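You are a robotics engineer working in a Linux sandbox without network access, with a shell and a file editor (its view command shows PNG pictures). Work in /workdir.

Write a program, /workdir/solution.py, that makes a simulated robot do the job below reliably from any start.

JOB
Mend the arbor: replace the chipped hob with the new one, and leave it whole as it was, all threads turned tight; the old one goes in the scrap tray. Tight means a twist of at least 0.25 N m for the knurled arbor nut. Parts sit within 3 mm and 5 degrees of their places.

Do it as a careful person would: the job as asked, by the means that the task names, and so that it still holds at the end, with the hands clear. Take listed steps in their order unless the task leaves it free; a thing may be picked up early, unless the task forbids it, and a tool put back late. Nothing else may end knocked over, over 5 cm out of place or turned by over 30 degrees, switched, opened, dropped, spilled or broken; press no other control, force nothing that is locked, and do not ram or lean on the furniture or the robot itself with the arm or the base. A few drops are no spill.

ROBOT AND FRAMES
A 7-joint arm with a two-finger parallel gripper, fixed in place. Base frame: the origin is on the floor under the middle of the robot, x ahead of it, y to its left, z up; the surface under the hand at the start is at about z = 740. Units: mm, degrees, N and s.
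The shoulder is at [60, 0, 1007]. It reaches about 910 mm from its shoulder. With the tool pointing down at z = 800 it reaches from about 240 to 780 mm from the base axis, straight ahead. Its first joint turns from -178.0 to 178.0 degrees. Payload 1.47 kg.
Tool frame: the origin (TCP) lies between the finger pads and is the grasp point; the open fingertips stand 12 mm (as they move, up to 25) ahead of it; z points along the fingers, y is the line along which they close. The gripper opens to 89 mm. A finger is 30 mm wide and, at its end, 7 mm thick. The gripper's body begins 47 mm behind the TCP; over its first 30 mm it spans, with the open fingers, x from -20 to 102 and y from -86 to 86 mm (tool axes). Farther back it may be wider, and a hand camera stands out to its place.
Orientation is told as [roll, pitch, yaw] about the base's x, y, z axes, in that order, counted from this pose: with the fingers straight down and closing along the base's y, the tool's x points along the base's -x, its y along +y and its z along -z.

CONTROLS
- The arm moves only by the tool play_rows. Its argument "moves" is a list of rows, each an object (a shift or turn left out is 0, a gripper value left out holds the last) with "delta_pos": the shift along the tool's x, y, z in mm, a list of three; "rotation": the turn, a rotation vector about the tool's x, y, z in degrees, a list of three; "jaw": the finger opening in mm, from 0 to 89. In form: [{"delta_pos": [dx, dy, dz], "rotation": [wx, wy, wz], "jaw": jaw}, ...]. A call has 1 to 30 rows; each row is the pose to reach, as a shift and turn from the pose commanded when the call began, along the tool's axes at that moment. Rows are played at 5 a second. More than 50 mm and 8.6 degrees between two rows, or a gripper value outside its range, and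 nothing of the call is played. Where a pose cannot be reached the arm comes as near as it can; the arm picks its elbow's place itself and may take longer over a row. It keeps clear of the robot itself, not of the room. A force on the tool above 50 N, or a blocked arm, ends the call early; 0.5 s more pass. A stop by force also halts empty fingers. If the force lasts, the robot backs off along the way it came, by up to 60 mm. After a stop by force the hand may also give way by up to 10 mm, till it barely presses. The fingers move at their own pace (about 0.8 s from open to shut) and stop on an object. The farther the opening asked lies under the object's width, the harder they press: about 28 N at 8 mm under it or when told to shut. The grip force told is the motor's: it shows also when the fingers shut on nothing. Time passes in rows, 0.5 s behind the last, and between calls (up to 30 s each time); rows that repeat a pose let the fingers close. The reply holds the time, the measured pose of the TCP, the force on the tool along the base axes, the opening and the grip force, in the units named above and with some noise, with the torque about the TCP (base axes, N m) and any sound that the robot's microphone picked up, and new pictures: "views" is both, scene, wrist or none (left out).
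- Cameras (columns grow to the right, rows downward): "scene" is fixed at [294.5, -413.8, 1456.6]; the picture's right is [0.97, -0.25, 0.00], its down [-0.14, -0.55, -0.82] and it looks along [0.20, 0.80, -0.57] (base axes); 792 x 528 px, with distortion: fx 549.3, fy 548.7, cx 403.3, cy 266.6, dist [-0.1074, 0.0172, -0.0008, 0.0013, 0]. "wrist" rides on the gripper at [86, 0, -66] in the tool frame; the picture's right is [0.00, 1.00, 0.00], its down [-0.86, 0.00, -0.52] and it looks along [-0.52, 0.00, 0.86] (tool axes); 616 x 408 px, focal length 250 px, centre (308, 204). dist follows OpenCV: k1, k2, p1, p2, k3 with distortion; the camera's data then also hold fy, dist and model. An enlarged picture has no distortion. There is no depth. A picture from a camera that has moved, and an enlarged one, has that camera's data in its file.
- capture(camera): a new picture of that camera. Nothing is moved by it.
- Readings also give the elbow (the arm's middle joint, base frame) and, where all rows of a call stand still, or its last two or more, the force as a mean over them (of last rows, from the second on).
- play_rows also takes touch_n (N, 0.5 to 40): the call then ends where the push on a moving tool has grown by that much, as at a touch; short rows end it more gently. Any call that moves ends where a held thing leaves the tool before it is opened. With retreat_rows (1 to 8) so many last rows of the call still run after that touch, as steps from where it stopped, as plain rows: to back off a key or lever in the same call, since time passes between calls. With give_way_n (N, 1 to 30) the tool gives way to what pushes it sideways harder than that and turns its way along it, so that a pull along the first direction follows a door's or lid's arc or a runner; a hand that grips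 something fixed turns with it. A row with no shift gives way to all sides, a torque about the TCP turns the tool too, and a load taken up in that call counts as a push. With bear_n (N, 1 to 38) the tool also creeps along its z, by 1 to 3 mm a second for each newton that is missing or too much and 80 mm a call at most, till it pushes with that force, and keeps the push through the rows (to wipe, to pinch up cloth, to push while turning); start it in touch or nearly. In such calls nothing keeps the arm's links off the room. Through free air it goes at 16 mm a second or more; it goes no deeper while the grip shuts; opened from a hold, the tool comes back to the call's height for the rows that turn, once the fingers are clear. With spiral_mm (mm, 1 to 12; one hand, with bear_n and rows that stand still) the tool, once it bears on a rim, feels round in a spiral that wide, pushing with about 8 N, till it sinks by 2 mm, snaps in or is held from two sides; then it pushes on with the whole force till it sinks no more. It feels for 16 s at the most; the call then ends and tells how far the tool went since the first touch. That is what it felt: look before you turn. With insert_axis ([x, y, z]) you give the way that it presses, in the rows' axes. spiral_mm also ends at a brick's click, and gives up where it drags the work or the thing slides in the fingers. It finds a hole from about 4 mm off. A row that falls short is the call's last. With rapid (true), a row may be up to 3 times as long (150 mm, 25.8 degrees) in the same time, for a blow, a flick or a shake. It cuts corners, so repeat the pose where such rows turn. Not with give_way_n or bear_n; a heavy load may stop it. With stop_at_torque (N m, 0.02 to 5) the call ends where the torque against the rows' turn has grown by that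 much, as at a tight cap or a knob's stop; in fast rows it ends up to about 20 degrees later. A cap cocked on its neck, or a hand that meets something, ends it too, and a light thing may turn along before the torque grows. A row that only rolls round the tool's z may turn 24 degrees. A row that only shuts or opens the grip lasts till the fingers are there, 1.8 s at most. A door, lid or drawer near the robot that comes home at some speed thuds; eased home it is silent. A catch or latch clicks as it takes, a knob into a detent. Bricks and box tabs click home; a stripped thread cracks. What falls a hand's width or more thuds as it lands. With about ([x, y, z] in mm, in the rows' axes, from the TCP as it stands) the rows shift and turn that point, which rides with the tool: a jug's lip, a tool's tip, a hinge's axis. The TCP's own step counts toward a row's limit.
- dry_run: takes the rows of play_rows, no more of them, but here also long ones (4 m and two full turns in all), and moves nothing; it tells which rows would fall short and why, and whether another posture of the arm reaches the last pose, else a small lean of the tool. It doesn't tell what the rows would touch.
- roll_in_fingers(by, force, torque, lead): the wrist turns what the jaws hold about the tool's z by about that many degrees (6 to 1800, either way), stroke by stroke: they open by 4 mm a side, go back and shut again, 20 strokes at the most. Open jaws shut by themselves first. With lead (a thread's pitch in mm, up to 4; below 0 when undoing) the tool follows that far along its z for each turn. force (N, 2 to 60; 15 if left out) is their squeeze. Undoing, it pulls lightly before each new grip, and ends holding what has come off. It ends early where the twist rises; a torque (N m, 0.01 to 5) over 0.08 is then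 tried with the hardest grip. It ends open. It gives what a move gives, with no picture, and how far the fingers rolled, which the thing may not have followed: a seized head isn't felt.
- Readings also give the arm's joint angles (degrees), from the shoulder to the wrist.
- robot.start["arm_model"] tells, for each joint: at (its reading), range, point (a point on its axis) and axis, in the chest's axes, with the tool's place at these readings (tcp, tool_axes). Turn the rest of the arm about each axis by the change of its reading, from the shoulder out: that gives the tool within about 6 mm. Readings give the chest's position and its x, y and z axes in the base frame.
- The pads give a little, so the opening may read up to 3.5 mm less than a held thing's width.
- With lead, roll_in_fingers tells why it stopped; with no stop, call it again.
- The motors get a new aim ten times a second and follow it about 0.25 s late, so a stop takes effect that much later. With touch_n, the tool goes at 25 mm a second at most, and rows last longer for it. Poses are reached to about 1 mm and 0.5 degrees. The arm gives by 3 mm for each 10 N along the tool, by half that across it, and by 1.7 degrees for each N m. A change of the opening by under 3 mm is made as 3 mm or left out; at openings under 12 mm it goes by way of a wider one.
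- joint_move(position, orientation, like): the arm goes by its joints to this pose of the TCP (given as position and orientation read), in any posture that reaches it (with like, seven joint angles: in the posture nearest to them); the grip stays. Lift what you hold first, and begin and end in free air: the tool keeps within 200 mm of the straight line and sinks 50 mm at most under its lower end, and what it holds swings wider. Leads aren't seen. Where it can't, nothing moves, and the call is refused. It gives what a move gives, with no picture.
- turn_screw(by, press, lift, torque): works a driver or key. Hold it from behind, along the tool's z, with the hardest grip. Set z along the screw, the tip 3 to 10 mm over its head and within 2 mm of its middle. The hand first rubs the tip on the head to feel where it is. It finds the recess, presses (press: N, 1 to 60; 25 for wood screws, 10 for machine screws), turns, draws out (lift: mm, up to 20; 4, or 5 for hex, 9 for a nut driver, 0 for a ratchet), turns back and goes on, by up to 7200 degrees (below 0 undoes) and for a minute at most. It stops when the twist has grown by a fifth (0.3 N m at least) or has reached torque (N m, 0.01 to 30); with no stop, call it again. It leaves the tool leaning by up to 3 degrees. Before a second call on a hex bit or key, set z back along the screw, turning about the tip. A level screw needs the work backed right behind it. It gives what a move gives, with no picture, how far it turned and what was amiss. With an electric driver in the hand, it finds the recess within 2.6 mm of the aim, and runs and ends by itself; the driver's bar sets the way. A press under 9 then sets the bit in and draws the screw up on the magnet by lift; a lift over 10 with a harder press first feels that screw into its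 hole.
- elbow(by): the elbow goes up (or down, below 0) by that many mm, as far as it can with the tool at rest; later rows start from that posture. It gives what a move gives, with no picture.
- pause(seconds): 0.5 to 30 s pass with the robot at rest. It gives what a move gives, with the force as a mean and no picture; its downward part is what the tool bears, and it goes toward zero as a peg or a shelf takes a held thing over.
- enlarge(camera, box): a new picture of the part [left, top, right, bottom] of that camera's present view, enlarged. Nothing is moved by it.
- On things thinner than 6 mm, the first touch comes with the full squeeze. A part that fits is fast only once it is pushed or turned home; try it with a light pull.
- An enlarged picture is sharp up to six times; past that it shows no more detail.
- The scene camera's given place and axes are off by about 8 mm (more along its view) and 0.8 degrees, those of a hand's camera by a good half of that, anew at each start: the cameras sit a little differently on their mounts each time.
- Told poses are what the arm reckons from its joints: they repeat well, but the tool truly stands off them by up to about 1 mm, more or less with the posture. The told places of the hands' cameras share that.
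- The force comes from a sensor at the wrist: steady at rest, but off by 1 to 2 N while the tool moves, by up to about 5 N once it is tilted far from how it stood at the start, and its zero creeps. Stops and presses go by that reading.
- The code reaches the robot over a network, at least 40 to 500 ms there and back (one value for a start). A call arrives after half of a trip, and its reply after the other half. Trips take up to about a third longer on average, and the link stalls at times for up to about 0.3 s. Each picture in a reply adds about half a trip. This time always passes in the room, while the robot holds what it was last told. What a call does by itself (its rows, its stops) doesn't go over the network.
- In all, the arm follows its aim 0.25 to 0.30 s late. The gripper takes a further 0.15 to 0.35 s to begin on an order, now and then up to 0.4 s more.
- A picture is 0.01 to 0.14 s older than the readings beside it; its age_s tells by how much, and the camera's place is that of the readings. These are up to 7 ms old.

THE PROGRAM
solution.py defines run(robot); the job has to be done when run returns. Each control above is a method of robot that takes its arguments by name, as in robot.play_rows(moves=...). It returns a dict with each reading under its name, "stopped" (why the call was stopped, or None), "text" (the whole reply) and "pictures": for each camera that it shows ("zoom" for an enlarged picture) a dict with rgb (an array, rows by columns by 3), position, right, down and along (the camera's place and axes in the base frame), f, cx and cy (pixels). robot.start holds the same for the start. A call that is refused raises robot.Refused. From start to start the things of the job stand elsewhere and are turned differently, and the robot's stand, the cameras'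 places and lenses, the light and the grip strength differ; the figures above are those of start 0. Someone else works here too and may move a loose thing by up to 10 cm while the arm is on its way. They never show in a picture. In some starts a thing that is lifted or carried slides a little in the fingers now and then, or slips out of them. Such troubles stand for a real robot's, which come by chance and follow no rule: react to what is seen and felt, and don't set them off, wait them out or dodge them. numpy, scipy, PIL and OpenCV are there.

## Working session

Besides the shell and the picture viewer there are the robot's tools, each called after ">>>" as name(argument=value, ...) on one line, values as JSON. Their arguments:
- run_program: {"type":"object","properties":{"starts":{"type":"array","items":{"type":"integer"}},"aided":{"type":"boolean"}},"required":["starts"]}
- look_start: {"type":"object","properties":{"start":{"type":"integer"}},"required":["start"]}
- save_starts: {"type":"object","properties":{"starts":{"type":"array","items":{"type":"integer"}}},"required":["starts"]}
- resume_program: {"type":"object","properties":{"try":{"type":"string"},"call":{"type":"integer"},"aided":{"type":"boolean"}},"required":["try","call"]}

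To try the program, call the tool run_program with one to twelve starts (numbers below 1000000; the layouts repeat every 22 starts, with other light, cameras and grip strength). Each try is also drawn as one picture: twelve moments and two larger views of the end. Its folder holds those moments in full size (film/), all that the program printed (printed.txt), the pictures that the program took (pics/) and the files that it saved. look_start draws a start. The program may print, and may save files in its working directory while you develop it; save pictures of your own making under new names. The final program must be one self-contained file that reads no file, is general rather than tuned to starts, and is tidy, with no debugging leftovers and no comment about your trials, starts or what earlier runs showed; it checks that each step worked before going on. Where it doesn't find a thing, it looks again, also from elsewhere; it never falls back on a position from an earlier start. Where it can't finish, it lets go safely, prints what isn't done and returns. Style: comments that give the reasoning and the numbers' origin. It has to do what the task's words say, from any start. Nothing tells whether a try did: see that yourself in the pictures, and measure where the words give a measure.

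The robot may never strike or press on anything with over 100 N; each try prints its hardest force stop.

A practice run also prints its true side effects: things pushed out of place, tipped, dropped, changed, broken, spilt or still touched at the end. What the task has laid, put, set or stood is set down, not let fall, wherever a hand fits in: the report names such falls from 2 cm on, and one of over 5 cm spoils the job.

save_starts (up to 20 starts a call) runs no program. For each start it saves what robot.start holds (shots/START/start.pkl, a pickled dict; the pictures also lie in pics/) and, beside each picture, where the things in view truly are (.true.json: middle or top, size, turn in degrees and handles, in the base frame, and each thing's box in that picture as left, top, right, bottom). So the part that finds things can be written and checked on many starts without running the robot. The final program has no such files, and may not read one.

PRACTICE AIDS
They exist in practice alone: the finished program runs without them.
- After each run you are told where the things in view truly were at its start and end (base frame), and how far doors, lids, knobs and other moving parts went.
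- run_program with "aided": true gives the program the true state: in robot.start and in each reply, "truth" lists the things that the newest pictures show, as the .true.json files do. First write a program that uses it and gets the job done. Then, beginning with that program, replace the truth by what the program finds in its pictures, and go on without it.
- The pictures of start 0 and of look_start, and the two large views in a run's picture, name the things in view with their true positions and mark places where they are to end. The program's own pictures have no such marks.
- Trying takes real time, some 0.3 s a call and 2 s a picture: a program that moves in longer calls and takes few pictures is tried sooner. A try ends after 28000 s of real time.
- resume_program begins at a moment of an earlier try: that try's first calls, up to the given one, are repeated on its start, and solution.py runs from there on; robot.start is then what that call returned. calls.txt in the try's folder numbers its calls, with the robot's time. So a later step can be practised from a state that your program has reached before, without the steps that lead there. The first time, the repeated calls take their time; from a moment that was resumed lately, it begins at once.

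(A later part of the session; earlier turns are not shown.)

>>> run_program(starts=[112,113,114,115,116,117,118,119,120,121,123,125])

```text
start 112: the program ran to its end; ended at 688 s after 475 calls; force stops 0; side effects: none; picture: runs/028_start112/film.png
truly, at the start (base frame, mm): milling arbor middle [379.0, -574.0, 838.0], turned -140.0 degrees; short spacing ring middle [379.0, -574.0, 812.0], turned 130.0 degrees; hob middle [308.0, -418.0, 760.0], turned -166.0 degrees; long spacing ring middle [379.0, -574.0, 869.0], turned 130.0 degrees; running bush middle [379.0, -574.0, 895.0], turned 130.0 degrees; medium spacing ring middle [379.0, -574.0, 918.0], turned 130.0 degrees; knurled arbor nut middle [379.0, -574.0, 936.0], turned -140.0 degrees; chipped hob middle [379.0, -574.0, 838.0], turned 130.0 degrees; scrap tray top [241.0, -726.0, 744.0], turned -150.0 degrees; urethane spring middle [144.0, -550.0, 770.0], turned -143.0 degrees
truly, at the end (base frame, mm): milling arbor middle [378.0, -574.0, 838.0], turned -140.0 degrees; short spacing ring middle [378.0, -575.0, 812.0], turned 129.0 degrees; hob middle [378.0, -574.0, 838.0], turned 129.0 degrees; long spacing ring middle [379.0, -574.0, 869.0], turned 130.0 degrees; running bush middle [378.0, -574.0, 895.0], turned 130.0 degrees; medium spacing ring middle [378.0, -575.0, 918.0], turned 129.0 degrees; knurled arbor nut middle [378.0, -574.0, 936.0], turned 146.0 degrees; chipped hob middle [242.0, -722.0, 764.0], turned 102.0 degrees; scrap tray top [241.0, -726.0, 744.0], turned -150.0 degrees; urethane spring middle [144.0, -550.0, 770.0], turned -143.0 degrees; arbor parts board middle [534.0, -310.0, 746.0], turned -140.0 degrees
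The arbor is whole again with the new hob, and the old one is in the scrap tray.

start 113: the program ran to its end; ended at 548 s after 357 calls; force stops 0; side effects: none; picture: runs/028_start113/film.png
truly, at the start (base frame, mm): milling arbor middle [479.0, 273.0, 838.0], turned -57.0 degrees; short spacing ring middle [479.0, 273.0, 812.0], turned -147.0 degrees; hob middle [700.0, 327.0, 760.0], turned -171.0 degrees; long spacing ring middle [479.0, 273.0, 869.0], turned -147.0 degrees; running bush middle [479.0, 273.0, 895.0], turned -147.0 degrees; medium spacing ring middle [479.0, 273.0, 918.0], turned -147.0 degrees; knurled arbor nut middle [479.0, 273.0, 936.0], turned -57.0 degrees; chipped hob middle [479.0, 273.0, 838.0], turned -147.0 degrees; scrap tray top [631.0, 14.0, 744.0], turned -55.0 degrees
truly, at the end (base frame, mm): milling arbor middle [479.0, 273.0, 838.0], turned -57.0 degrees; short spacing ring middle [479.0, 273.0, 812.0], turned -148.0 degrees; hob middle [409.0, 443.0, 760.0], turned -129.0 degrees; long spacing ring middle [593.0, 136.0, 751.0], turned -163.0 degrees; running bush middle [461.0, 499.0, 755.0], turned -157.0 degrees; medium spacing ring middle [402.0, 540.0, 748.0], turned -117.0 degrees; knurled arbor nut middle [661.0, 168.0, 750.0], turned -114.0 degrees; chipped hob middle [634.0, 15.0, 764.0], turned 179.0 degrees; scrap tray top [631.0, 14.0, 744.0], turned -55.0 degrees
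truly, parts that move: brown postal box left back ear turns from 90 (shut) to 0 (open) degrees: 0 at the start, 0 to 0 on the way, 0 at the end; brown postal box left side turns from 90 (shut) to 0 (open) degrees: 0 at the start, 0 to 0 on the way, 0 at the end
Stopped: <lambda>() got an unexpected keyword argument 'again'.
Not done: refit the new hob, refit the long ring, refit the bush, refit the medium ring, refit the nut

start 114: the program ran to its end; ended at 785 s after 454 calls; force stops 0; side effects: none; picture: runs/028_start114/film.png
truly, at the start (base frame, mm): milling arbor middle [696.0, -94.0, 838.0], turned -135.0 degrees; short spacing ring middle [696.0, -94.0, 812.0], turned 135.0 degrees; hob middle [650.0, 108.0, 772.0], turned 87.0 degrees; long spacing ring middle [696.0, -94.0, 869.0], turned 135.0 degrees; running bush middle [696.0, -94.0, 895.0], turned 135.0 degrees; medium spacing ring middle [696.0, -94.0, 918.0], turned 135.0 degrees; knurled arbor nut middle [696.0, -94.0, 936.0], turned -135.0 degrees; chipped hob middle [696.0, -94.0, 838.0], turned 135.0 degrees; scrap tray top [664.0, -322.0, 744.0], turned -96.0 degrees
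truly, at the end (base frame, mm): milling arbor middle [696.0, -94.0, 838.0], turned -135.0 degrees; short spacing ring middle [696.0, -94.0, 812.0], turned 135.0 degrees; hob middle [696.0, -94.0, 838.0], turned 135.0 degrees; long spacing ring middle [696.0, -94.0, 869.0], turned 134.0 degrees; running bush middle [696.0, -94.0, 895.0], turned 134.0 degrees; medium spacing ring middle [696.0, -94.0, 918.0], turned 134.0 degrees; knurled arbor nut middle [696.0, -94.0, 936.0], turned 171.0 degrees; chipped hob middle [665.0, -313.0, 764.0], turned 120.0 degrees; scrap tray top [664.0, -322.0, 744.0], turned -96.0 degrees; urethane spring middle [522.0, -216.0, 770.0], turned -104.0 degrees; arbor parts board middle [680.0, 163.0, 746.0], turned -100.0 degrees
The arbor is whole again with the new hob, and the old one is in the scrap tray.

start 115: the program ran to its end; ended at 874 s after 468 calls; force stops 0; side effects: none; picture: runs/028_start115/film.png
truly, at the start (base frame, mm): milling arbor middle [660.0, -98.0, 838.0], turned -105.0 degrees; short spacing ring middle [660.0, -98.0, 812.0], turned 165.0 degrees; hob middle [729.0, 100.0, 772.0], turned 147.0 degrees; long spacing ring middle [660.0, -98.0, 869.0], turned 165.0 degrees; running bush middle [660.0, -98.0, 895.0], turned 165.0 degrees; medium spacing ring middle [660.0, -98.0, 918.0], turned 165.0 degrees; knurled arbor nut middle [660.0, -98.0, 936.0], turned -105.0 degrees; chipped hob middle [660.0, -98.0, 838.0], turned 165.0 degrees; scrap tray top [780.0, -340.0, 744.0], turned -83.0 degrees
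truly, at the end (base frame, mm): milling arbor middle [660.0, -98.0, 838.0], turned -105.0 degrees; short spacing ring middle [660.0, -98.0, 812.0], turned 165.0 degrees; hob middle [660.0, -98.0, 838.0], turned 165.0 degrees; long spacing ring middle [660.0, -98.0, 869.0], turned 165.0 degrees; running bush middle [660.0, -98.0, 895.0], turned 165.0 degrees; medium spacing ring middle [660.0, -98.0, 918.0], turned 164.0 degrees; knurled arbor nut middle [660.0, -98.0, 936.0], turned -161.0 degrees; chipped hob middle [775.0, -342.0, 764.0], turned 168.0 degrees; scrap tray top [780.0, -340.0, 744.0], turned -83.0 degrees; urethane spring middle [597.0, -239.0, 770.0], turned -100.0 degrees
The arbor is whole again with the new hob, and the old one is in the scrap tray.

start 116: the program ran to its end; ended at 831 s after 485 calls; force stops 0; side effects: none; picture: runs/028_start116/film.png
truly, at the start (base frame, mm): milling arbor middle [533.0, 406.0, 838.0], turned -21.0 degrees; short spacing ring middle [533.0, 406.0, 812.0], turned -111.0 degrees; hob middle [234.0, 444.0, 760.0], turned 40.0 degrees; long spacing ring middle [533.0, 406.0, 869.0], turned -111.0 degrees; running bush middle [533.0, 406.0, 895.0], turned -111.0 degrees; medium spacing ring middle [533.0, 406.0, 918.0], turned -111.0 degrees; knurled arbor nut middle [533.0, 406.0, 936.0], turned -21.0 degrees; chipped hob middle [533.0, 406.0, 838.0], turned -111.0 degrees; scrap tray top [669.0, 225.0, 744.0], turned -55.0 degrees
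truly, at the end (base frame, mm): milling arbor middle [533.0, 406.0, 838.0], turned -21.0 degrees; short spacing ring middle [533.0, 407.0, 812.0], turned -111.0 degrees; hob middle [533.0, 406.0, 838.0], turned -110.0 degrees; long spacing ring middle [533.0, 407.0, 869.0], turned -111.0 degrees; running bush middle [533.0, 406.0, 895.0], turned -111.0 degrees; medium spacing ring middle [533.0, 407.0, 918.0], turned -111.0 degrees; knurled arbor nut middle [533.0, 406.0, 936.0], turned -81.0 degrees; chipped hob middle [667.0, 231.0, 764.0], turned -120.0 degrees; scrap tray top [669.0, 225.0, 744.0], turned -55.0 degrees; urethane spring middle [480.0, 198.0, 770.0], turned -64.0 degrees; arbor parts board middle [347.0, 610.0, 746.0], turned -67.0 degrees; scrap tray middle [669.0, 225.0, 755.0], turned -55.0 degrees
The arbor is whole again with the new hob, and the old one is in the scrap tray.

start 117: the program ran to its end; ended at 785 s after 480 calls; force stops 0; side effects: none; picture: runs/028_start117/film.png
truly, at the start (base frame, mm): milling arbor middle [398.0, 374.0, 838.0], turned -70.0 degrees; short spacing ring middle [398.0, 374.0, 812.0], turned -160.0 degrees; hob middle [367.0, 600.0, 772.0], turned 113.0 degrees; long spacing ring middle [398.0, 374.0, 869.0], turned -160.0 degrees; running bush middle [398.0, 374.0, 895.0], turned -160.0 degrees; medium spacing ring middle [398.0, 374.0, 918.0], turned -160.0 degrees; knurled arbor nut middle [398.0, 374.0, 936.0], turned -70.0 degrees; chipped hob middle [398.0, 374.0, 838.0], turned -160.0 degrees; scrap tray top [681.0, 363.0, 744.0], turned -32.0 degrees
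truly, at the end (base frame, mm): milling arbor middle [398.0, 374.0, 838.0], turned -70.0 degrees; short spacing ring middle [398.0, 374.0, 812.0], turned -160.0 degrees; hob middle [398.0, 374.0, 838.0], turned -160.0 degrees; long spacing ring middle [398.0, 374.0, 869.0], turned -160.0 degrees; running bush middle [398.0, 374.0, 895.0], turned -161.0 degrees; medium spacing ring middle [398.0, 374.0, 918.0], turned -160.0 degrees; knurled arbor nut middle [398.0, 374.0, 936.0], turned -118.0 degrees; chipped hob middle [675.0, 368.0, 764.0], turned 174.0 degrees; scrap tray top [681.0, 363.0, 744.0], turned -32.0 degrees; urethane spring middle [494.0, 252.0, 770.0], turned -58.0 degrees; arbor parts board middle [333.0, 643.0, 746.0], turned -43.0 degrees
The arbor is whole again with the new hob, and the old one is in the scrap tray.

start 118: the program ran to its end; ended at 702 s after 452 calls; force stops 0; side effects: none; picture: runs/028_start118/film.png
truly, at the start (base frame, mm): milling arbor middle [631.0, 274.0, 838.0], turned -79.0 degrees; short spacing ring middle [631.0, 274.0, 812.0], turned -169.0 degrees; hob middle [488.0, 474.0, 772.0], turned -167.0 degrees; long spacing ring middle [631.0, 274.0, 869.0], turned -169.0 degrees; running bush middle [631.0, 274.0, 895.0], turned -169.0 degrees; medium spacing ring middle [631.0, 274.0, 918.0], turned -169.0 degrees; knurled arbor nut middle [631.0, 274.0, 936.0], turned -79.0 degrees; chipped hob middle [631.0, 274.0, 838.0], turned -169.0 degrees; scrap tray top [652.0, 75.0, 744.0], turned -91.0 degrees
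truly, at the end (base frame, mm): milling arbor middle [631.0, 274.0, 838.0], turned -79.0 degrees; short spacing ring middle [631.0, 274.0, 812.0], turned -169.0 degrees; hob middle [631.0, 274.0, 838.0], turned -169.0 degrees; long spacing ring middle [631.0, 274.0, 869.0], turned -169.0 degrees; running bush middle [631.0, 274.0, 895.0], turned -170.0 degrees; medium spacing ring middle [631.0, 274.0, 918.0], turned -169.0 degrees; knurled arbor nut middle [631.0, 274.0, 936.0], turned -140.0 degrees; chipped hob middle [651.0, 80.0, 764.0], turned -174.0 degrees; scrap tray top [652.0, 75.0, 744.0], turned -91.0 degrees; urethane spring middle [475.0, 123.0, 770.0], turned -97.0 degrees; scrap tray middle [652.0, 75.0, 755.0], turned -91.0 degrees
The arbor is whole again with the new hob, and the old one is in the scrap tray.

start 119: the program ran to its end; ended at 886 s after 609 calls; force stops 0; side effects: none; picture: runs/028_start119/film.png
truly, at the start (base frame, mm): milling arbor middle [355.0, 372.0, 838.0], turned -77.0 degrees; short spacing ring middle [355.0, 372.0, 812.0], turned -167.0 degrees; hob middle [379.0, 645.0, 772.0], turned 86.0 degrees; long spacing ring middle [355.0, 372.0, 869.0], turned -167.0 degrees; running bush middle [355.0, 372.0, 895.0], turned -167.0 degrees; medium spacing ring middle [355.0, 372.0, 918.0], turned -167.0 degrees; knurled arbor nut middle [355.0, 372.0, 936.0], turned -77.0 degrees; chipped hob middle [355.0, 372.0, 838.0], turned -167.0 degrees; scrap tray top [624.0, 318.0, 744.0], turned -46.0 degrees; urethane spring middle [460.0, 277.0, 770.0], turned -63.0 degrees
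truly, at the end (base frame, mm): milling arbor middle [355.0, 372.0, 838.0], turned -77.0 degrees; short spacing ring middle [355.0, 372.0, 812.0], turned -167.0 degrees; hob middle [355.0, 371.0, 838.0], turned -168.0 degrees; long spacing ring middle [355.0, 372.0, 869.0], turned -167.0 degrees; running bush middle [355.0, 372.0, 895.0], turned -167.0 degrees; medium spacing ring middle [355.0, 372.0, 918.0], turned -167.0 degrees; knurled arbor nut middle [355.0, 372.0, 936.0], turned -9.0 degrees; chipped hob middle [614.0, 315.0, 764.0], turned 174.0 degrees; scrap tray top [624.0, 318.0, 744.0], turned -46.0 degrees; urethane spring middle [460.0, 277.0, 770.0], turned -63.0 degrees; arbor parts board middle [321.0, 685.0, 746.0], turned -49.0 degrees
nut: it slipped out of the fingers; looking again
The arbor is whole again with the new hob, and the old one is in the scrap tray.

start 120: the program ran to its end; ended at 862 s after 480 calls; force stops 0; side effects: none; picture: runs/028_start120/film.png
truly, at the start (base frame, mm): milling arbor middle [609.0, 66.0, 838.0], turned -95.0 degrees; short spacing ring middle [609.0, 66.0, 812.0], turned 175.0 degrees; hob middle [654.0, 380.0, 772.0], turned 118.0 degrees; long spacing ring middle [609.0, 66.0, 869.0], turned 175.0 degrees; running bush middle [609.0, 66.0, 895.0], turned 175.0 degrees; medium spacing ring middle [609.0, 66.0, 918.0], turned 175.0 degrees; knurled arbor nut middle [609.0, 66.0, 936.0], turned -95.0 degrees; chipped hob middle [609.0, 66.0, 838.0], turned 175.0 degrees; scrap tray top [702.0, -142.0, 744.0], turned -83.0 degrees
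truly, at the end (base frame, mm): milling arbor middle [609.0, 66.0, 838.0], turned -95.0 degrees; short spacing ring middle [609.0, 66.0, 812.0], turned 175.0 degrees; hob middle [609.0, 66.0, 838.0], turned 175.0 degrees; long spacing ring middle [609.0, 66.0, 869.0], turned 177.0 degrees; running bush middle [609.0, 66.0, 895.0], turned 176.0 degrees; medium spacing ring middle [609.0, 66.0, 918.0], turned 176.0 degrees; knurled arbor nut middle [609.0, 66.0, 936.0], turned -150.0 degrees; chipped hob middle [703.0, -139.0, 764.0], turned 168.0 degrees; scrap tray top [702.0, -142.0, 744.0], turned -83.0 degrees; urethane spring middle [516.0, -84.0, 770.0], turned -108.0 degrees; scrap tray middle [702.0, -142.0, 755.0], turned -83.0 degrees; arbor parts board middle [708.0, 325.0, 746.0], turned -95.0 degrees
The arbor is whole again with the new hob, and the old one is in the scrap tray.

start 121: the program ran to its end; ended at 744 s after 503 calls; force stops 0; side effects: none; picture: runs/028_start121/film.png
truly, at the start (base frame, mm): milling arbor middle [523.0, 416.0, 838.0], turned -15.0 degrees; short spacing ring middle [523.0, 416.0, 812.0], turned -105.0 degrees; hob middle [319.0, 551.0, 772.0], turned 171.0 degrees; long spacing ring middle [523.0, 416.0, 869.0], turned -105.0 degrees; running bush middle [523.0, 416.0, 895.0], turned -105.0 degrees; medium spacing ring middle [523.0, 416.0, 918.0], turned -105.0 degrees; knurled arbor nut middle [523.0, 416.0, 936.0], turned -15.0 degrees; chipped hob middle [523.0, 416.0, 838.0], turned -105.0 degrees; scrap tray top [704.0, 289.0, 744.0], turned -48.0 degrees
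truly, at the end (base frame, mm): milling arbor middle [523.0, 416.0, 838.0], turned -15.0 degrees; short spacing ring middle [523.0, 416.0, 812.0], turned -105.0 degrees; hob middle [523.0, 416.0, 838.0], turned -105.0 degrees; long spacing ring middle [523.0, 416.0, 869.0], turned -104.0 degrees; running bush middle [523.0, 416.0, 895.0], turned -104.0 degrees; medium spacing ring middle [523.0, 416.0, 918.0], turned -104.0 degrees; knurled arbor nut middle [523.0, 416.0, 936.0], turned -66.0 degrees; chipped hob middle [703.0, 294.0, 764.0], turned -119.0 degrees; scrap tray top [704.0, 289.0, 744.0], turned -48.0 degrees; urethane spring middle [516.0, 212.0, 770.0], turned -62.0 degrees; arbor parts board middle [369.0, 616.0, 746.0], turned -45.0 degrees
medium ring: the fingers missed it; looking again
nut: it slipped out of the fingers; looking again
The arbor is whole again with the new hob, and the old one is in the scrap tray.

start 123: the program ran to its end; ended at 872 s after 515 calls; force stops 0; side effects: none; picture: runs/028_start123/film.png
truly, at the start (base frame, mm): milling arbor middle [534.0, 43.0, 838.0], turned -85.0 degrees; short spacing ring middle [535.0, 43.0, 812.0], turned -175.0 degrees; hob middle [482.0, 206.0, 772.0], turned 76.0 degrees; long spacing ring middle [535.0, 43.0, 869.0], turned -175.0 degrees; running bush middle [535.0, 43.0, 895.0], turned -175.0 degrees; medium spacing ring middle [535.0, 43.0, 918.0], turned -175.0 degrees; knurled arbor nut middle [534.0, 43.0, 936.0], turned -85.0 degrees; chipped hob middle [534.0, 43.0, 838.0], turned -175.0 degrees; scrap tray top [616.0, -140.0, 744.0], turned -73.0 degrees
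truly, at the end (base frame, mm): milling arbor middle [534.0, 43.0, 838.0], turned -85.0 degrees; short spacing ring middle [535.0, 43.0, 812.0], turned -175.0 degrees; hob middle [535.0, 43.0, 838.0], turned -175.0 degrees; long spacing ring middle [535.0, 42.0, 869.0], turned -175.0 degrees; running bush middle [535.0, 43.0, 895.0], turned -175.0 degrees; medium spacing ring middle [535.0, 43.0, 918.0], turned -174.0 degrees; knurled arbor nut middle [534.0, 43.0, 936.0], turned -146.0 degrees; chipped hob middle [616.0, -139.0, 764.0], turned 169.0 degrees; scrap tray top [616.0, -140.0, 744.0], turned -73.0 degrees; urethane spring middle [449.0, -119.0, 770.0], turned -97.0 degrees; arbor parts board middle [582.0, 300.0, 746.0], turned -91.0 degrees; scrap tray middle [616.0, -140.0, 755.0], turned -73.0 degrees; arbor leaflet middle [880.0, 52.0, 873.0], turned -82.0 degrees
long ring: it slipped out of the fingers; looking again
The arbor is whole again with the new hob, and the old one is in the scrap tray.

start 125: the program ran to its end; ended at 1128 s after 740 calls; force stops 0; side effects: none; picture: runs/028_start125/film.png
truly, at the start (base frame, mm): milling arbor middle [401.0, -378.0, 838.0], turned -178.0 degrees; short spacing ring middle [401.0, -378.0, 812.0], turned 92.0 degrees; hob middle [524.0, -221.0, 767.0], turned 44.0 degrees; long spacing ring middle [401.0, -378.0, 869.0], turned 92.0 degrees; running bush middle [401.0, -378.0, 895.0], turned 92.0 degrees; medium spacing ring middle [401.0, -378.0, 918.0], turned 92.0 degrees; knurled arbor nut middle [401.0, -378.0, 936.0], turned -178.0 degrees; chipped hob middle [401.0, -378.0, 838.0], turned 92.0 degrees; scrap tray top [342.0, -655.0, 744.0], turned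 -123.0 degrees
truly, at the end (base frame, mm): milling arbor middle [401.0, -378.0, 838.0], turned -178.0 degrees; short spacing ring middle [401.0, -378.0, 812.0], turned 92.0 degrees; hob middle [401.0, -377.0, 838.0], turned 92.0 degrees; long spacing ring middle [401.0, -378.0, 869.0], turned 93.0 degrees; running bush middle [401.0, -378.0, 895.0], turned 91.0 degrees; medium spacing ring middle [401.0, -378.0, 918.0], turned 93.0 degrees; knurled arbor nut middle [401.0, -378.0, 936.0], turned -43.0 degrees; chipped hob middle [347.0, -651.0, 764.0], turned 78.0 degrees; scrap tray top [342.0, -655.0, 744.0], turned -123.0 degrees; urethane spring middle [297.0, -488.0, 770.0], turned -143.0 degrees; arbor parts board middle [685.0, -277.0, 746.0], turned -135.0 degrees
medium ring: it slipped out of the fingers; looking again
nut: it slipped out of the fingers; looking again
nut: it slipped out of the fingers; looking again
nut: it slipped out of the fingers; looking again
The arbor is whole again with the new hob, and the old one is in the scrap tray.
```

```bash
cd /workdir; cat dev/shim.py; cat dev/build.sh; cut -c1-260 runs/028_start113/log.txt | head -80
```

```text
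# ======== development only: logging
import time as _t, traceback as _tb
np.set_printoptions(precision=1, suppress=True, linewidth=220)
_log = open("log.txt", "w"); _st = {"n": 0, "truth": {}, "pic": 0}
def L(*a): print(*a, file=_log, flush=True)
_N = {"nut": "knurled arbor nut", "medium ring": "medium spacing ring", "bush": "running bush", "long ring": "long spacing ring", "chipped hob": "chipped hob", "new hob": "hob"}
class _R:
    def __init__(s, r): s._r = r; s.start = r.start; s.Refused = r.Refused; s._see(r.start)
    def _see(s, rep):
        for t in rep.get("truth") or []:
            if "centre" in t:
                old = _st["truth"].get(t["name"]); _st["truth"][t["name"]] = t
                if old and t["name"] in ("milling arbor", "scrap tray") and (norm(np.subtract(old["centre"], t["centre"])) > 1.5 or abs(wrap(old["yaw"] - t["yaw"])) > 1.5): L("!! MOVED", t["name"], old["centre"], old["yaw"], t["centre"], t["yaw"])
    def __getattr__(s, name):
        def call(**kw):
            rep = getattr(s._r, name)(**kw); _st["n"] += 1; s._see(rep)
            if name in ("play_rows", "joint_move", "elbow"):
                o = " ".join(f"{k[:5]}={v}" for k, v in kw.items() if k in ("touch_n", "stop_at_torque"))
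                import sys
                f = sys._getframe(1); names = []
                while f and len(names) < 3:
                    if f.f_code.co_name not in ("play", "follow", "w", "<listcomp>", "<genexpr>"): names.append(f.f_code.co_name)
                    f = f.f_back
                stop = (rep["stopped"] or "").replace("the force on the tool changed by as much as was asked", "touch").split("; the commanded")[0].replace("stopped in row", "@")
                L(f"  .{_st['n']} {name if name != 'play_rows' else ''}{'<'.join(names)} {o} p{np.array(rep['position'])} F{np.array(rep.get('mean force', rep['force']))} T{rep['wrist_torque']} {rep['opening']} j{[int(j) for j in rep['joint angles']]} t{rep['time']:.0f} {stop}")
                if "heard" in rep: L("!! heard", rep["heard"])
            else:
                _st["pic"] += 1; L(f"  .{_st['n']} {name} pic{_st['pic']}")
            return rep
        return call
def _cmp(part, pose):
    t = _st["truth"].get(_N[part.name])
    if pose is None or t is None: return f"truth {t and (t['centre'], t['yaw'], t['tilt'])}"
    return f"p{pose.p} lean {pose.lean:.1f} err{pose @ [0, 0, -part.height / 2] - t['centre']} yaw{wrap(azimuth(pose.axes[:, 0]) - t['yaw']):.1f} tilt {t['tilt']}"
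def _wrap(owner, name, after=None, before=None):
    f = getattr(owner, name) if owner else globals()[name]
    def w(*a, **k):
        if before: before(*a, **k)
        r = f(*a, **k)
        if after: after(r, *a, **k)
        return r
    w.__name__ = name
    setattr(owner, name, w) if owner else globals().__setitem__(name, w)
for _n in ("fit_from_two_sides", "refine", "find_notch"):
    _wrap(None, _n, lambda r, *a, n=_n, **k: L(f"    {n} {r[0].p} lean{r[0].lean:.1f} yaw{azimuth(r[0].axes[:, 0]):.1f} {r[1]:.2f}"))
_wrap(Scout, "calibrate", lambda r, s, p: L("* calibrate", r, s.arm.mount.p, turn_vector(s.arm.mount.axes), s.arbor and s.arbor.p, _st["truth"].get("milling arbor", {}).get("centre")))
_wrap(Scout, "inspect", lambda r, s, part, g, sp: L("* inspect", part.name, g, _cmp(part, r)))
_wrap(Scout, "inspect_lying", lambda r, s, part, g: L("* lying", part.name, g, _cmp(part, r), r and r.axes[:, 2] * 100))
_wrap(Job, "tip", None, lambda s, part, pose: L("!! tip", part.name, round(pose.lean)))
for _n in ("fitness", "is_gold"):
    _wrap(None, _n, lambda r, *a, n=_n: L(f"    {n} {r:.2f}"))
_wrap(Scout, "on_arbor", lambda r, s, part: L("* on_arbor", part.name, _cmp(part, r)))
_wrap(Scout, "locate_arbor", lambda r, s: L("* arbor", s.arbor.p, round(azimuth(s.arbor.axes[:, 0]), 1), [(t["centre"], wrap(t["yaw"] - 90)) for n, t in _st["truth"].items() if n == "milling arbor"]))
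_wrap(Scout, "find_tray", lambda r, s: L("* tray", r.pose.p, r.sides, _st["truth"].get("scrap tray", {}).get("centre")))
_wrap(Scout, "clear_spot_for", lambda r, s, part: L("* spot", part.name, r))
_wrap(Arm, "measure_load", lambda r, s: L("* load", s.part.name, "shift", s.held.p - _st["held"].p, "turn", turn_vector(s.held.axes @ _st["held"].axes.T), _cmp(s.part, s.load)), lambda s: _st.__setitem__("held", s.held))
_wrap(Job, "wriggle", lambda r, s, sense: L("* wriggle done", r, round(s.arm.underside, 1)), lambda s, sense: L("* wriggle", s.arm.part.name, sense, round(s.arm.underside, 1)))
_wrap(Job, "slide", lambda r, s, h, sense: L("* slid", s.arm.part.name, h, round(s.arm.underside, 1)))
_wrap(Job, "best_grip", lambda r, s, part, poses, tilts: L("* grip", part.name, [to_polar(p @ r[0]) for p in poses], round(r[1], 1)))
for _n in ("remove", "refit", "free_hand"):
    _wrap(Job, _n, None, lambda s, part, n=_n: L("==", n, part.name, "call", _st["n"]))
_run = run
_print = print
def print(*a, **k):
    _print(*a, **k)
    if "file" not in k: _print("!!", *a, file=_log, flush=True)
def run(robot):
    t0 = _t.process_time()
    try: _run(_R(robot))
    except Exception:
        L(_tb.format_exc()); print(_tb.format_exc()[-600:])
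    L("== end calls", _st["n"], "pics", _st["pic"], "cpu", round(_t.process_time() - t0))
#!/bin/bash
cd /workdir
cat src/[a-z]_*.py > solution.py
[ "$1" = final ] || cat dev/shim.py >> solution.py
python3 -c "import ast;ast.parse(open('solution.py').read())" && python3 -m pyflakes solution.py 2>/dev/null; wc -l solution.py
  .1 joint_movestraighten<survey<mend  p[ 502.4  186.7 1079.9] F[0.2 0.  0.1] T[0.0, 0.02, -0.01] 88.8 j[28, 0, -6, 97, 0, 81, 0] t4 
  .2 fly<travel<look_from  p[ 375.1  201.4 1098.3] F[ 0.1 -0.1  0.3] T[-0.01, 0.04, 0.01] 88.8 j[27, -36, 4, 134, 3, 62, -3] t6 
  .3 capture pic1
  .4 fly<travel<look_from  p[ 413.9  267.2 1004.2] F[0.  0.  0.1] T[0.0, 0.01, 0.0] 88.8 j[28, -20, 7, 137, 4, 42, -3] t8 
  .5 enlarge pic2
    refine [475.6 275.4 937.9] lean0.0 yaw-0.0 0.90
  .6 fly<travel<look_from  p[489.6 218.5 979.7] F[-0.2 -0.2  0.2] T[0.02, -0.03, -0.01] 88.8 j[30, 0, -12, 116, 22, 63, -95] t11 
  .7 enlarge pic3
    refine [475.4 271.2 937.7] lean0.0 yaw-0.0 0.95
  .8 fly<travel<look_from  p[428.6 306.3 979.9] F[ 0.1  0.3 -0.1] T[-0.05, 0.01, -0.02] 88.8 j[41, 0, 7, 117, -22, 62, 95] t16 
  .9 fly<travel<look_from  p[428.4 306.5 980.2] F[ 0.1 -0.   0.1] T[0.0, 0.01, -0.01] 88.8 j[41, 0, 7, 117, -22, 62, 95] t17 
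  .10 enlarge pic4
    refine [480.1 276.7 938.4] lean0.0 yaw-0.0 0.98
  .11 fly<travel<look_from  p[466.7 267.2 990.6] F[0. 0. 0.] T[-0.01, -0.01, 0.0] 88.8 j[32, 2, 1, 110, 0, 67, 0] t20 
  .12 enlarge pic5
    refine [473.8 274.  938.5] lean0.0 yaw-0.0 0.94
  .13 fly<travel<look_from  p[461.4 265.6 988. ] F[-0.4 -0.4  0. ] T[0.03, -0.02, 0.02] 88.8 j[34, -17, -1, 153, -4, 0, 3] t23 
  .14 enlarge pic6
    refine [478.3 278.1 938.3] lean0.0 yaw-0.0 0.97
* calibrate True [ 3.4  0.5 -8. ] [-0.   0.2 -0.2] [478.7 273.1 936. ] None
  .15 fly<travel<look_from  p[ 404.6  224.3 1098.4] F[-0.1 -0.1  0. ] T[0.0, 0.0, 0.0] 88.8 j[36, -28, -2, 129, -1, 59, 1] t25 
  .16 capture pic7
  .17 fly<travel<look_from  p[ 474.6  270.6 1081.8] F[ 0.  -0.5  0.2] T[0.03, 0.04, 0.05] 88.8 j[34, -24, -2, 146, -3, 8, 2] t27 
  .18 capture pic8
== remove nut call 18
  .19 fly<travel<look_from  p[575.1 143.5 991.9] F[0.  0.2 0.1] T[-0.03, 0.0, -0.02] 88.8 j[26, -1, -10, 121, 0, 40, 0] t30 
  .20 fly<travel<look_from  p[574.4 144.1 867.9] F[0.2 0.1 0.2] T[-0.03, 0.05, 0.0] 88.8 j[24, 9, -9, 130, 3, 20, -2] t32 
  .21 capture pic9
* spot nut [660. 168. 740.]
  .22 fly<travel<look_from  p[574.4 144.2 992.1] F[ 0.  -0.1  0. ] T[0.02, 0.01, 0.0] 88.8 j[25, -1, -9, 121, 0, 40, 0] t34 
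  .23 fly<travel<look_from  p[448.8 210.7 999.5] F[ 0.1 -0.2  0.1] T[0.02, 0.02, 0.01] 88.8 j[33, -20, -4, 138, -2, 41, 1] t35 
  .24 enlarge pic10
  .25 capture pic11
  .26 fly<travel<look_from  p[410.1 270.6 999.6] F[ 0.2 -0.4  0.3] T[0.04, 0.05, 0.01] 88.8 j[38, -20, 0, 138, 0, 41, 0] t37 
  .27 enlarge pic12
  .28 capture pic13
    refine [478.9 272.7 945.7] lean1.5 yaw0.0 0.87
    refine [478.9 272.7 945.7] lean1.5 yaw0.0 0.87
    refine [478.9 272.7 945.7] lean1.4 yaw0.0 0.85
    fit_from_two_sides [478.9 272.7 945.7] lean1.5 yaw0.0 0.87
    refine [478.9 272.7 945.7] lean0.0 yaw120.8 0.47
    find_notch [478.9 272.7 945.7] lean0.0 yaw120.8 0.08
    fitness 0.05
    fitness 0.05
    fitness 0.41
* inspect nut [478.7 273.1 946. ] truth None
  .29 set_jaws<reach<unscrew  p[410.1 270.6 999.6] F[ 0.2 -0.3  0.3] T[0.02, 0.05, 0.02] 60.1 j[38, -20, 0, 138, 0, 41, 0] t39 
  .30 fly<travel<reach  p[479.  272.2 991.8] F[-0.1  0.3  0. ] T[-0.05, -0.02, 0.0] 60.1 j[35, 4, -2, 107, 0, 68, 0] t41 
  .31 fly<travel<reach  p[478.6 272.3 973.8] F[0.2 0.  0. ] T[0.01, 0.03, -0.01] 60.1 j[35, 5, -2, 109, 0, 65, 0] t42 
  .32 move<settle<reach  p[478.8 272.2 974.1] F[ 0.1  0.  -0.1] T[0.0, 0.02, -0.01] 60.1 j[35, 5, -2, 109, 0, 65, 0] t43 
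  .33 feel<reach<unscrew touch=3 p[479.3 272.5 952.2] F[0.2 0.  0.2] T[0.0, 0.03, -0.01] 60.1 j[35, 6, -2, 111, 0, 61, 0] t45 
  .34 move<settle<reach  p[479.3 272.5 952.4] F[ 0.1 -0.1  0.2] T[0.01, 0.02, -0.01] 60.1 j[35, 6, -2, 111, 0, 61, 0] t46 
  .35 move<settle<reach  p[478.3 273.3 952.2] F[ 0.1 -0.1  0.4] T[0.01, 0.02, -0.01] 60.1 j[35, 6, -2, 111, 0, 61, 0] t47 
  .36 roll<regrip_nut<unscrew  p[478.5 273.5 952.2] F[-1.   0.7  0.5] T[-0.01, 0.07, 0.01] 37.2 j[40, 6, -7, 111, 0, 61, 159] t51 
  .37 roll<unscrew<take_off  p[478.6 273.1 953.5] F[0.  0.3 0. ] T[0.0, -0.03, 0.01] 37.2 j[22, 6, 11, 111, -1, 62, -159] t54 
  .38 roll<regrip_nut<unscrew  p[478.2 273.  953.6] F[-1.1  0.4  0.4] T[0.05, 0.09, -0.03] 37.9 j[34, 6, -1, 111, 0, 61, 158] t59 
  .39 roll<unscrew<take_off  p[478.6 273.2 955. ] F[-0.1  0.   0.5] T[0.02, 0.01, -0.01] 37.9 j[17, 6, 16, 111, -2, 62, -159] t63 
  .40 roll<regrip_nut<unscrew  p[478.7 273.3 955.1] F[-0.4  0.2  0.2] T[0.04, 0.05, -0.03] 37.2 j[30, 6, 2, 111, 0, 62, 159] t68 
  .41 roll<unscrew<take_off  p[478.8 273.3 956.5] F[ 0.3 -0.2  0.6] T[0.03, 0.03, -0.02] 37.2 j[21, 6, 12, 111, -1, 62, -160] t72 
  .42 roll<regrip_nut<unscrew  p[478.5 273.1 956.5] F[-1.   0.7  0.3] T[0.01, 0.06, -0.02] 37.7 j[33, 6, 0, 111, 0, 62, 159] t77 
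  .43 roll<unscrew<take_off  p[478.5 273.2 958. ] F[ 0.1 -0.3  0.4] T[0.03, 0.02, -0.05] 37.7 j[16, 6, 17, 111, -2, 62, -159] t80 
  .44 move<unscrew<take_off  p[478.5 273.2 958. ] F[ 2.3  1.2 -5.2] T[0.03, -0.06, -0.01] 37.7 j[16, 6, 17, 111, -2, 62, -159] t81 
  .45 move<unscrew<take_off  p[478.5 273.2 958. ] F[ 0.1 -0.2 -0.2] T[-0.02, 0.01, 0.0] 37.7 j[16, 6, 17, 110, -2, 62, -159] t82 
  .46 roll<regrip_nut<unscrew  p[478.5 273.2 957.6] F[-1.3  0.9  0.2] T[0.0, 0.05, 0.0] 37.9 j[29, 6, 3, 111, 0, 62, 159] t88 
  .47 roll<unscrew<take_off  p[478.6 273.4 959.1] F[ 0.  -0.1  0.6] T[0.02, 0.01, -0.02] 37.9 j[13, 6, 20, 110, -2, 63, -159] t91 
  .48 move<unscrew<take_off  p[478.6 273.4 959.1] F[ 2.8  1.9 -6.8] T[0.03, -0.1, 0.01] 37.9 j[13, 6, 20, 110, -2, 63, -159] t92 
  .49 move<unscrew<take_off  p[478.6 273.4 959.1] F[ 0.  -0.1 -0.3] T[0.0, 0.03, 0.03] 37.9 j[13, 6, 20, 110, -2, 63, -159] t94 
  .50 roll<regrip_nut<unscrew  p[478.5 273.2 958.9] F[-1.1  0.3  0.2] T[0.03, 0.05, -0.01] 37.2 j[27, 6, 6, 111, 0, 62, 158] t99 
  .51 roll<unscrew<take_off  p[478.7 273.  959.7] F[-0.6  0.   0.8] T[0.0, 0.03, -0.01] 37.2 j[11, 6, 22, 110, -3, 63, -160] t102 
  .52 move<unscrew<take_off  p[478.8 272.9 963.4] F[-0.1 -0.1 -1. ] T[0.01, -0.02, -0.02] 37.2 j[11, 6, 22, 110, -2, 63, -159] t103 
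  .53 set_jaws<close_on<grasp  p[478.7 273.  963.2] F[ 0.  -0.2 -1. ] T[0.02, 0.0, -0.02] 37.2 j[11, 6, 22, 110, -2, 63, -159] t104 
  .54 feel<slide<take_off touch=8 p[478.9 273.  970.2] F[ 0.3 -0.2 -0.9] T[0.02, 0.03, -0.01] 37.2 j[11, 6, 22, 109, -2, 64, -160] t105 
* slid nut 941.0 944.4
  .55 roll<take_off<remove  p[478.8 273.1 970.5] F[ 0.2  0.  -1.1] T[0.0, 0.02, -0.01] 37.2 j[18, 5, 15, 109, -1, 64, 0] t107 
  .56 enlarge pic14
    refine [478.6 272.7 964. ] lean0.2 yaw35.1 0.88
    refine [478.5 272.7 963.9] lean0.2 yaw35.1 0.87
* load nut shift [-0.2  0.1  0.4] turn [-0. -0. -0.] truth None
  .57 fly<travel<set_down  p[479.2 273.5 992.6] F[ 0.2 -0.1 -0.9] T[0.0, 0.02, -0.01] 37.2 j[18, 5, 15, 106, -1, 68, -1] t109 
  .58 fly<travel<set_down  p[660.1 168.3 992.4] F[ 0.3 -0.3 -1.2] T[0.04, 0.04, -0.01] 37.2 j[13, 31, 4, 70, -2, 78, -1] t111 
```

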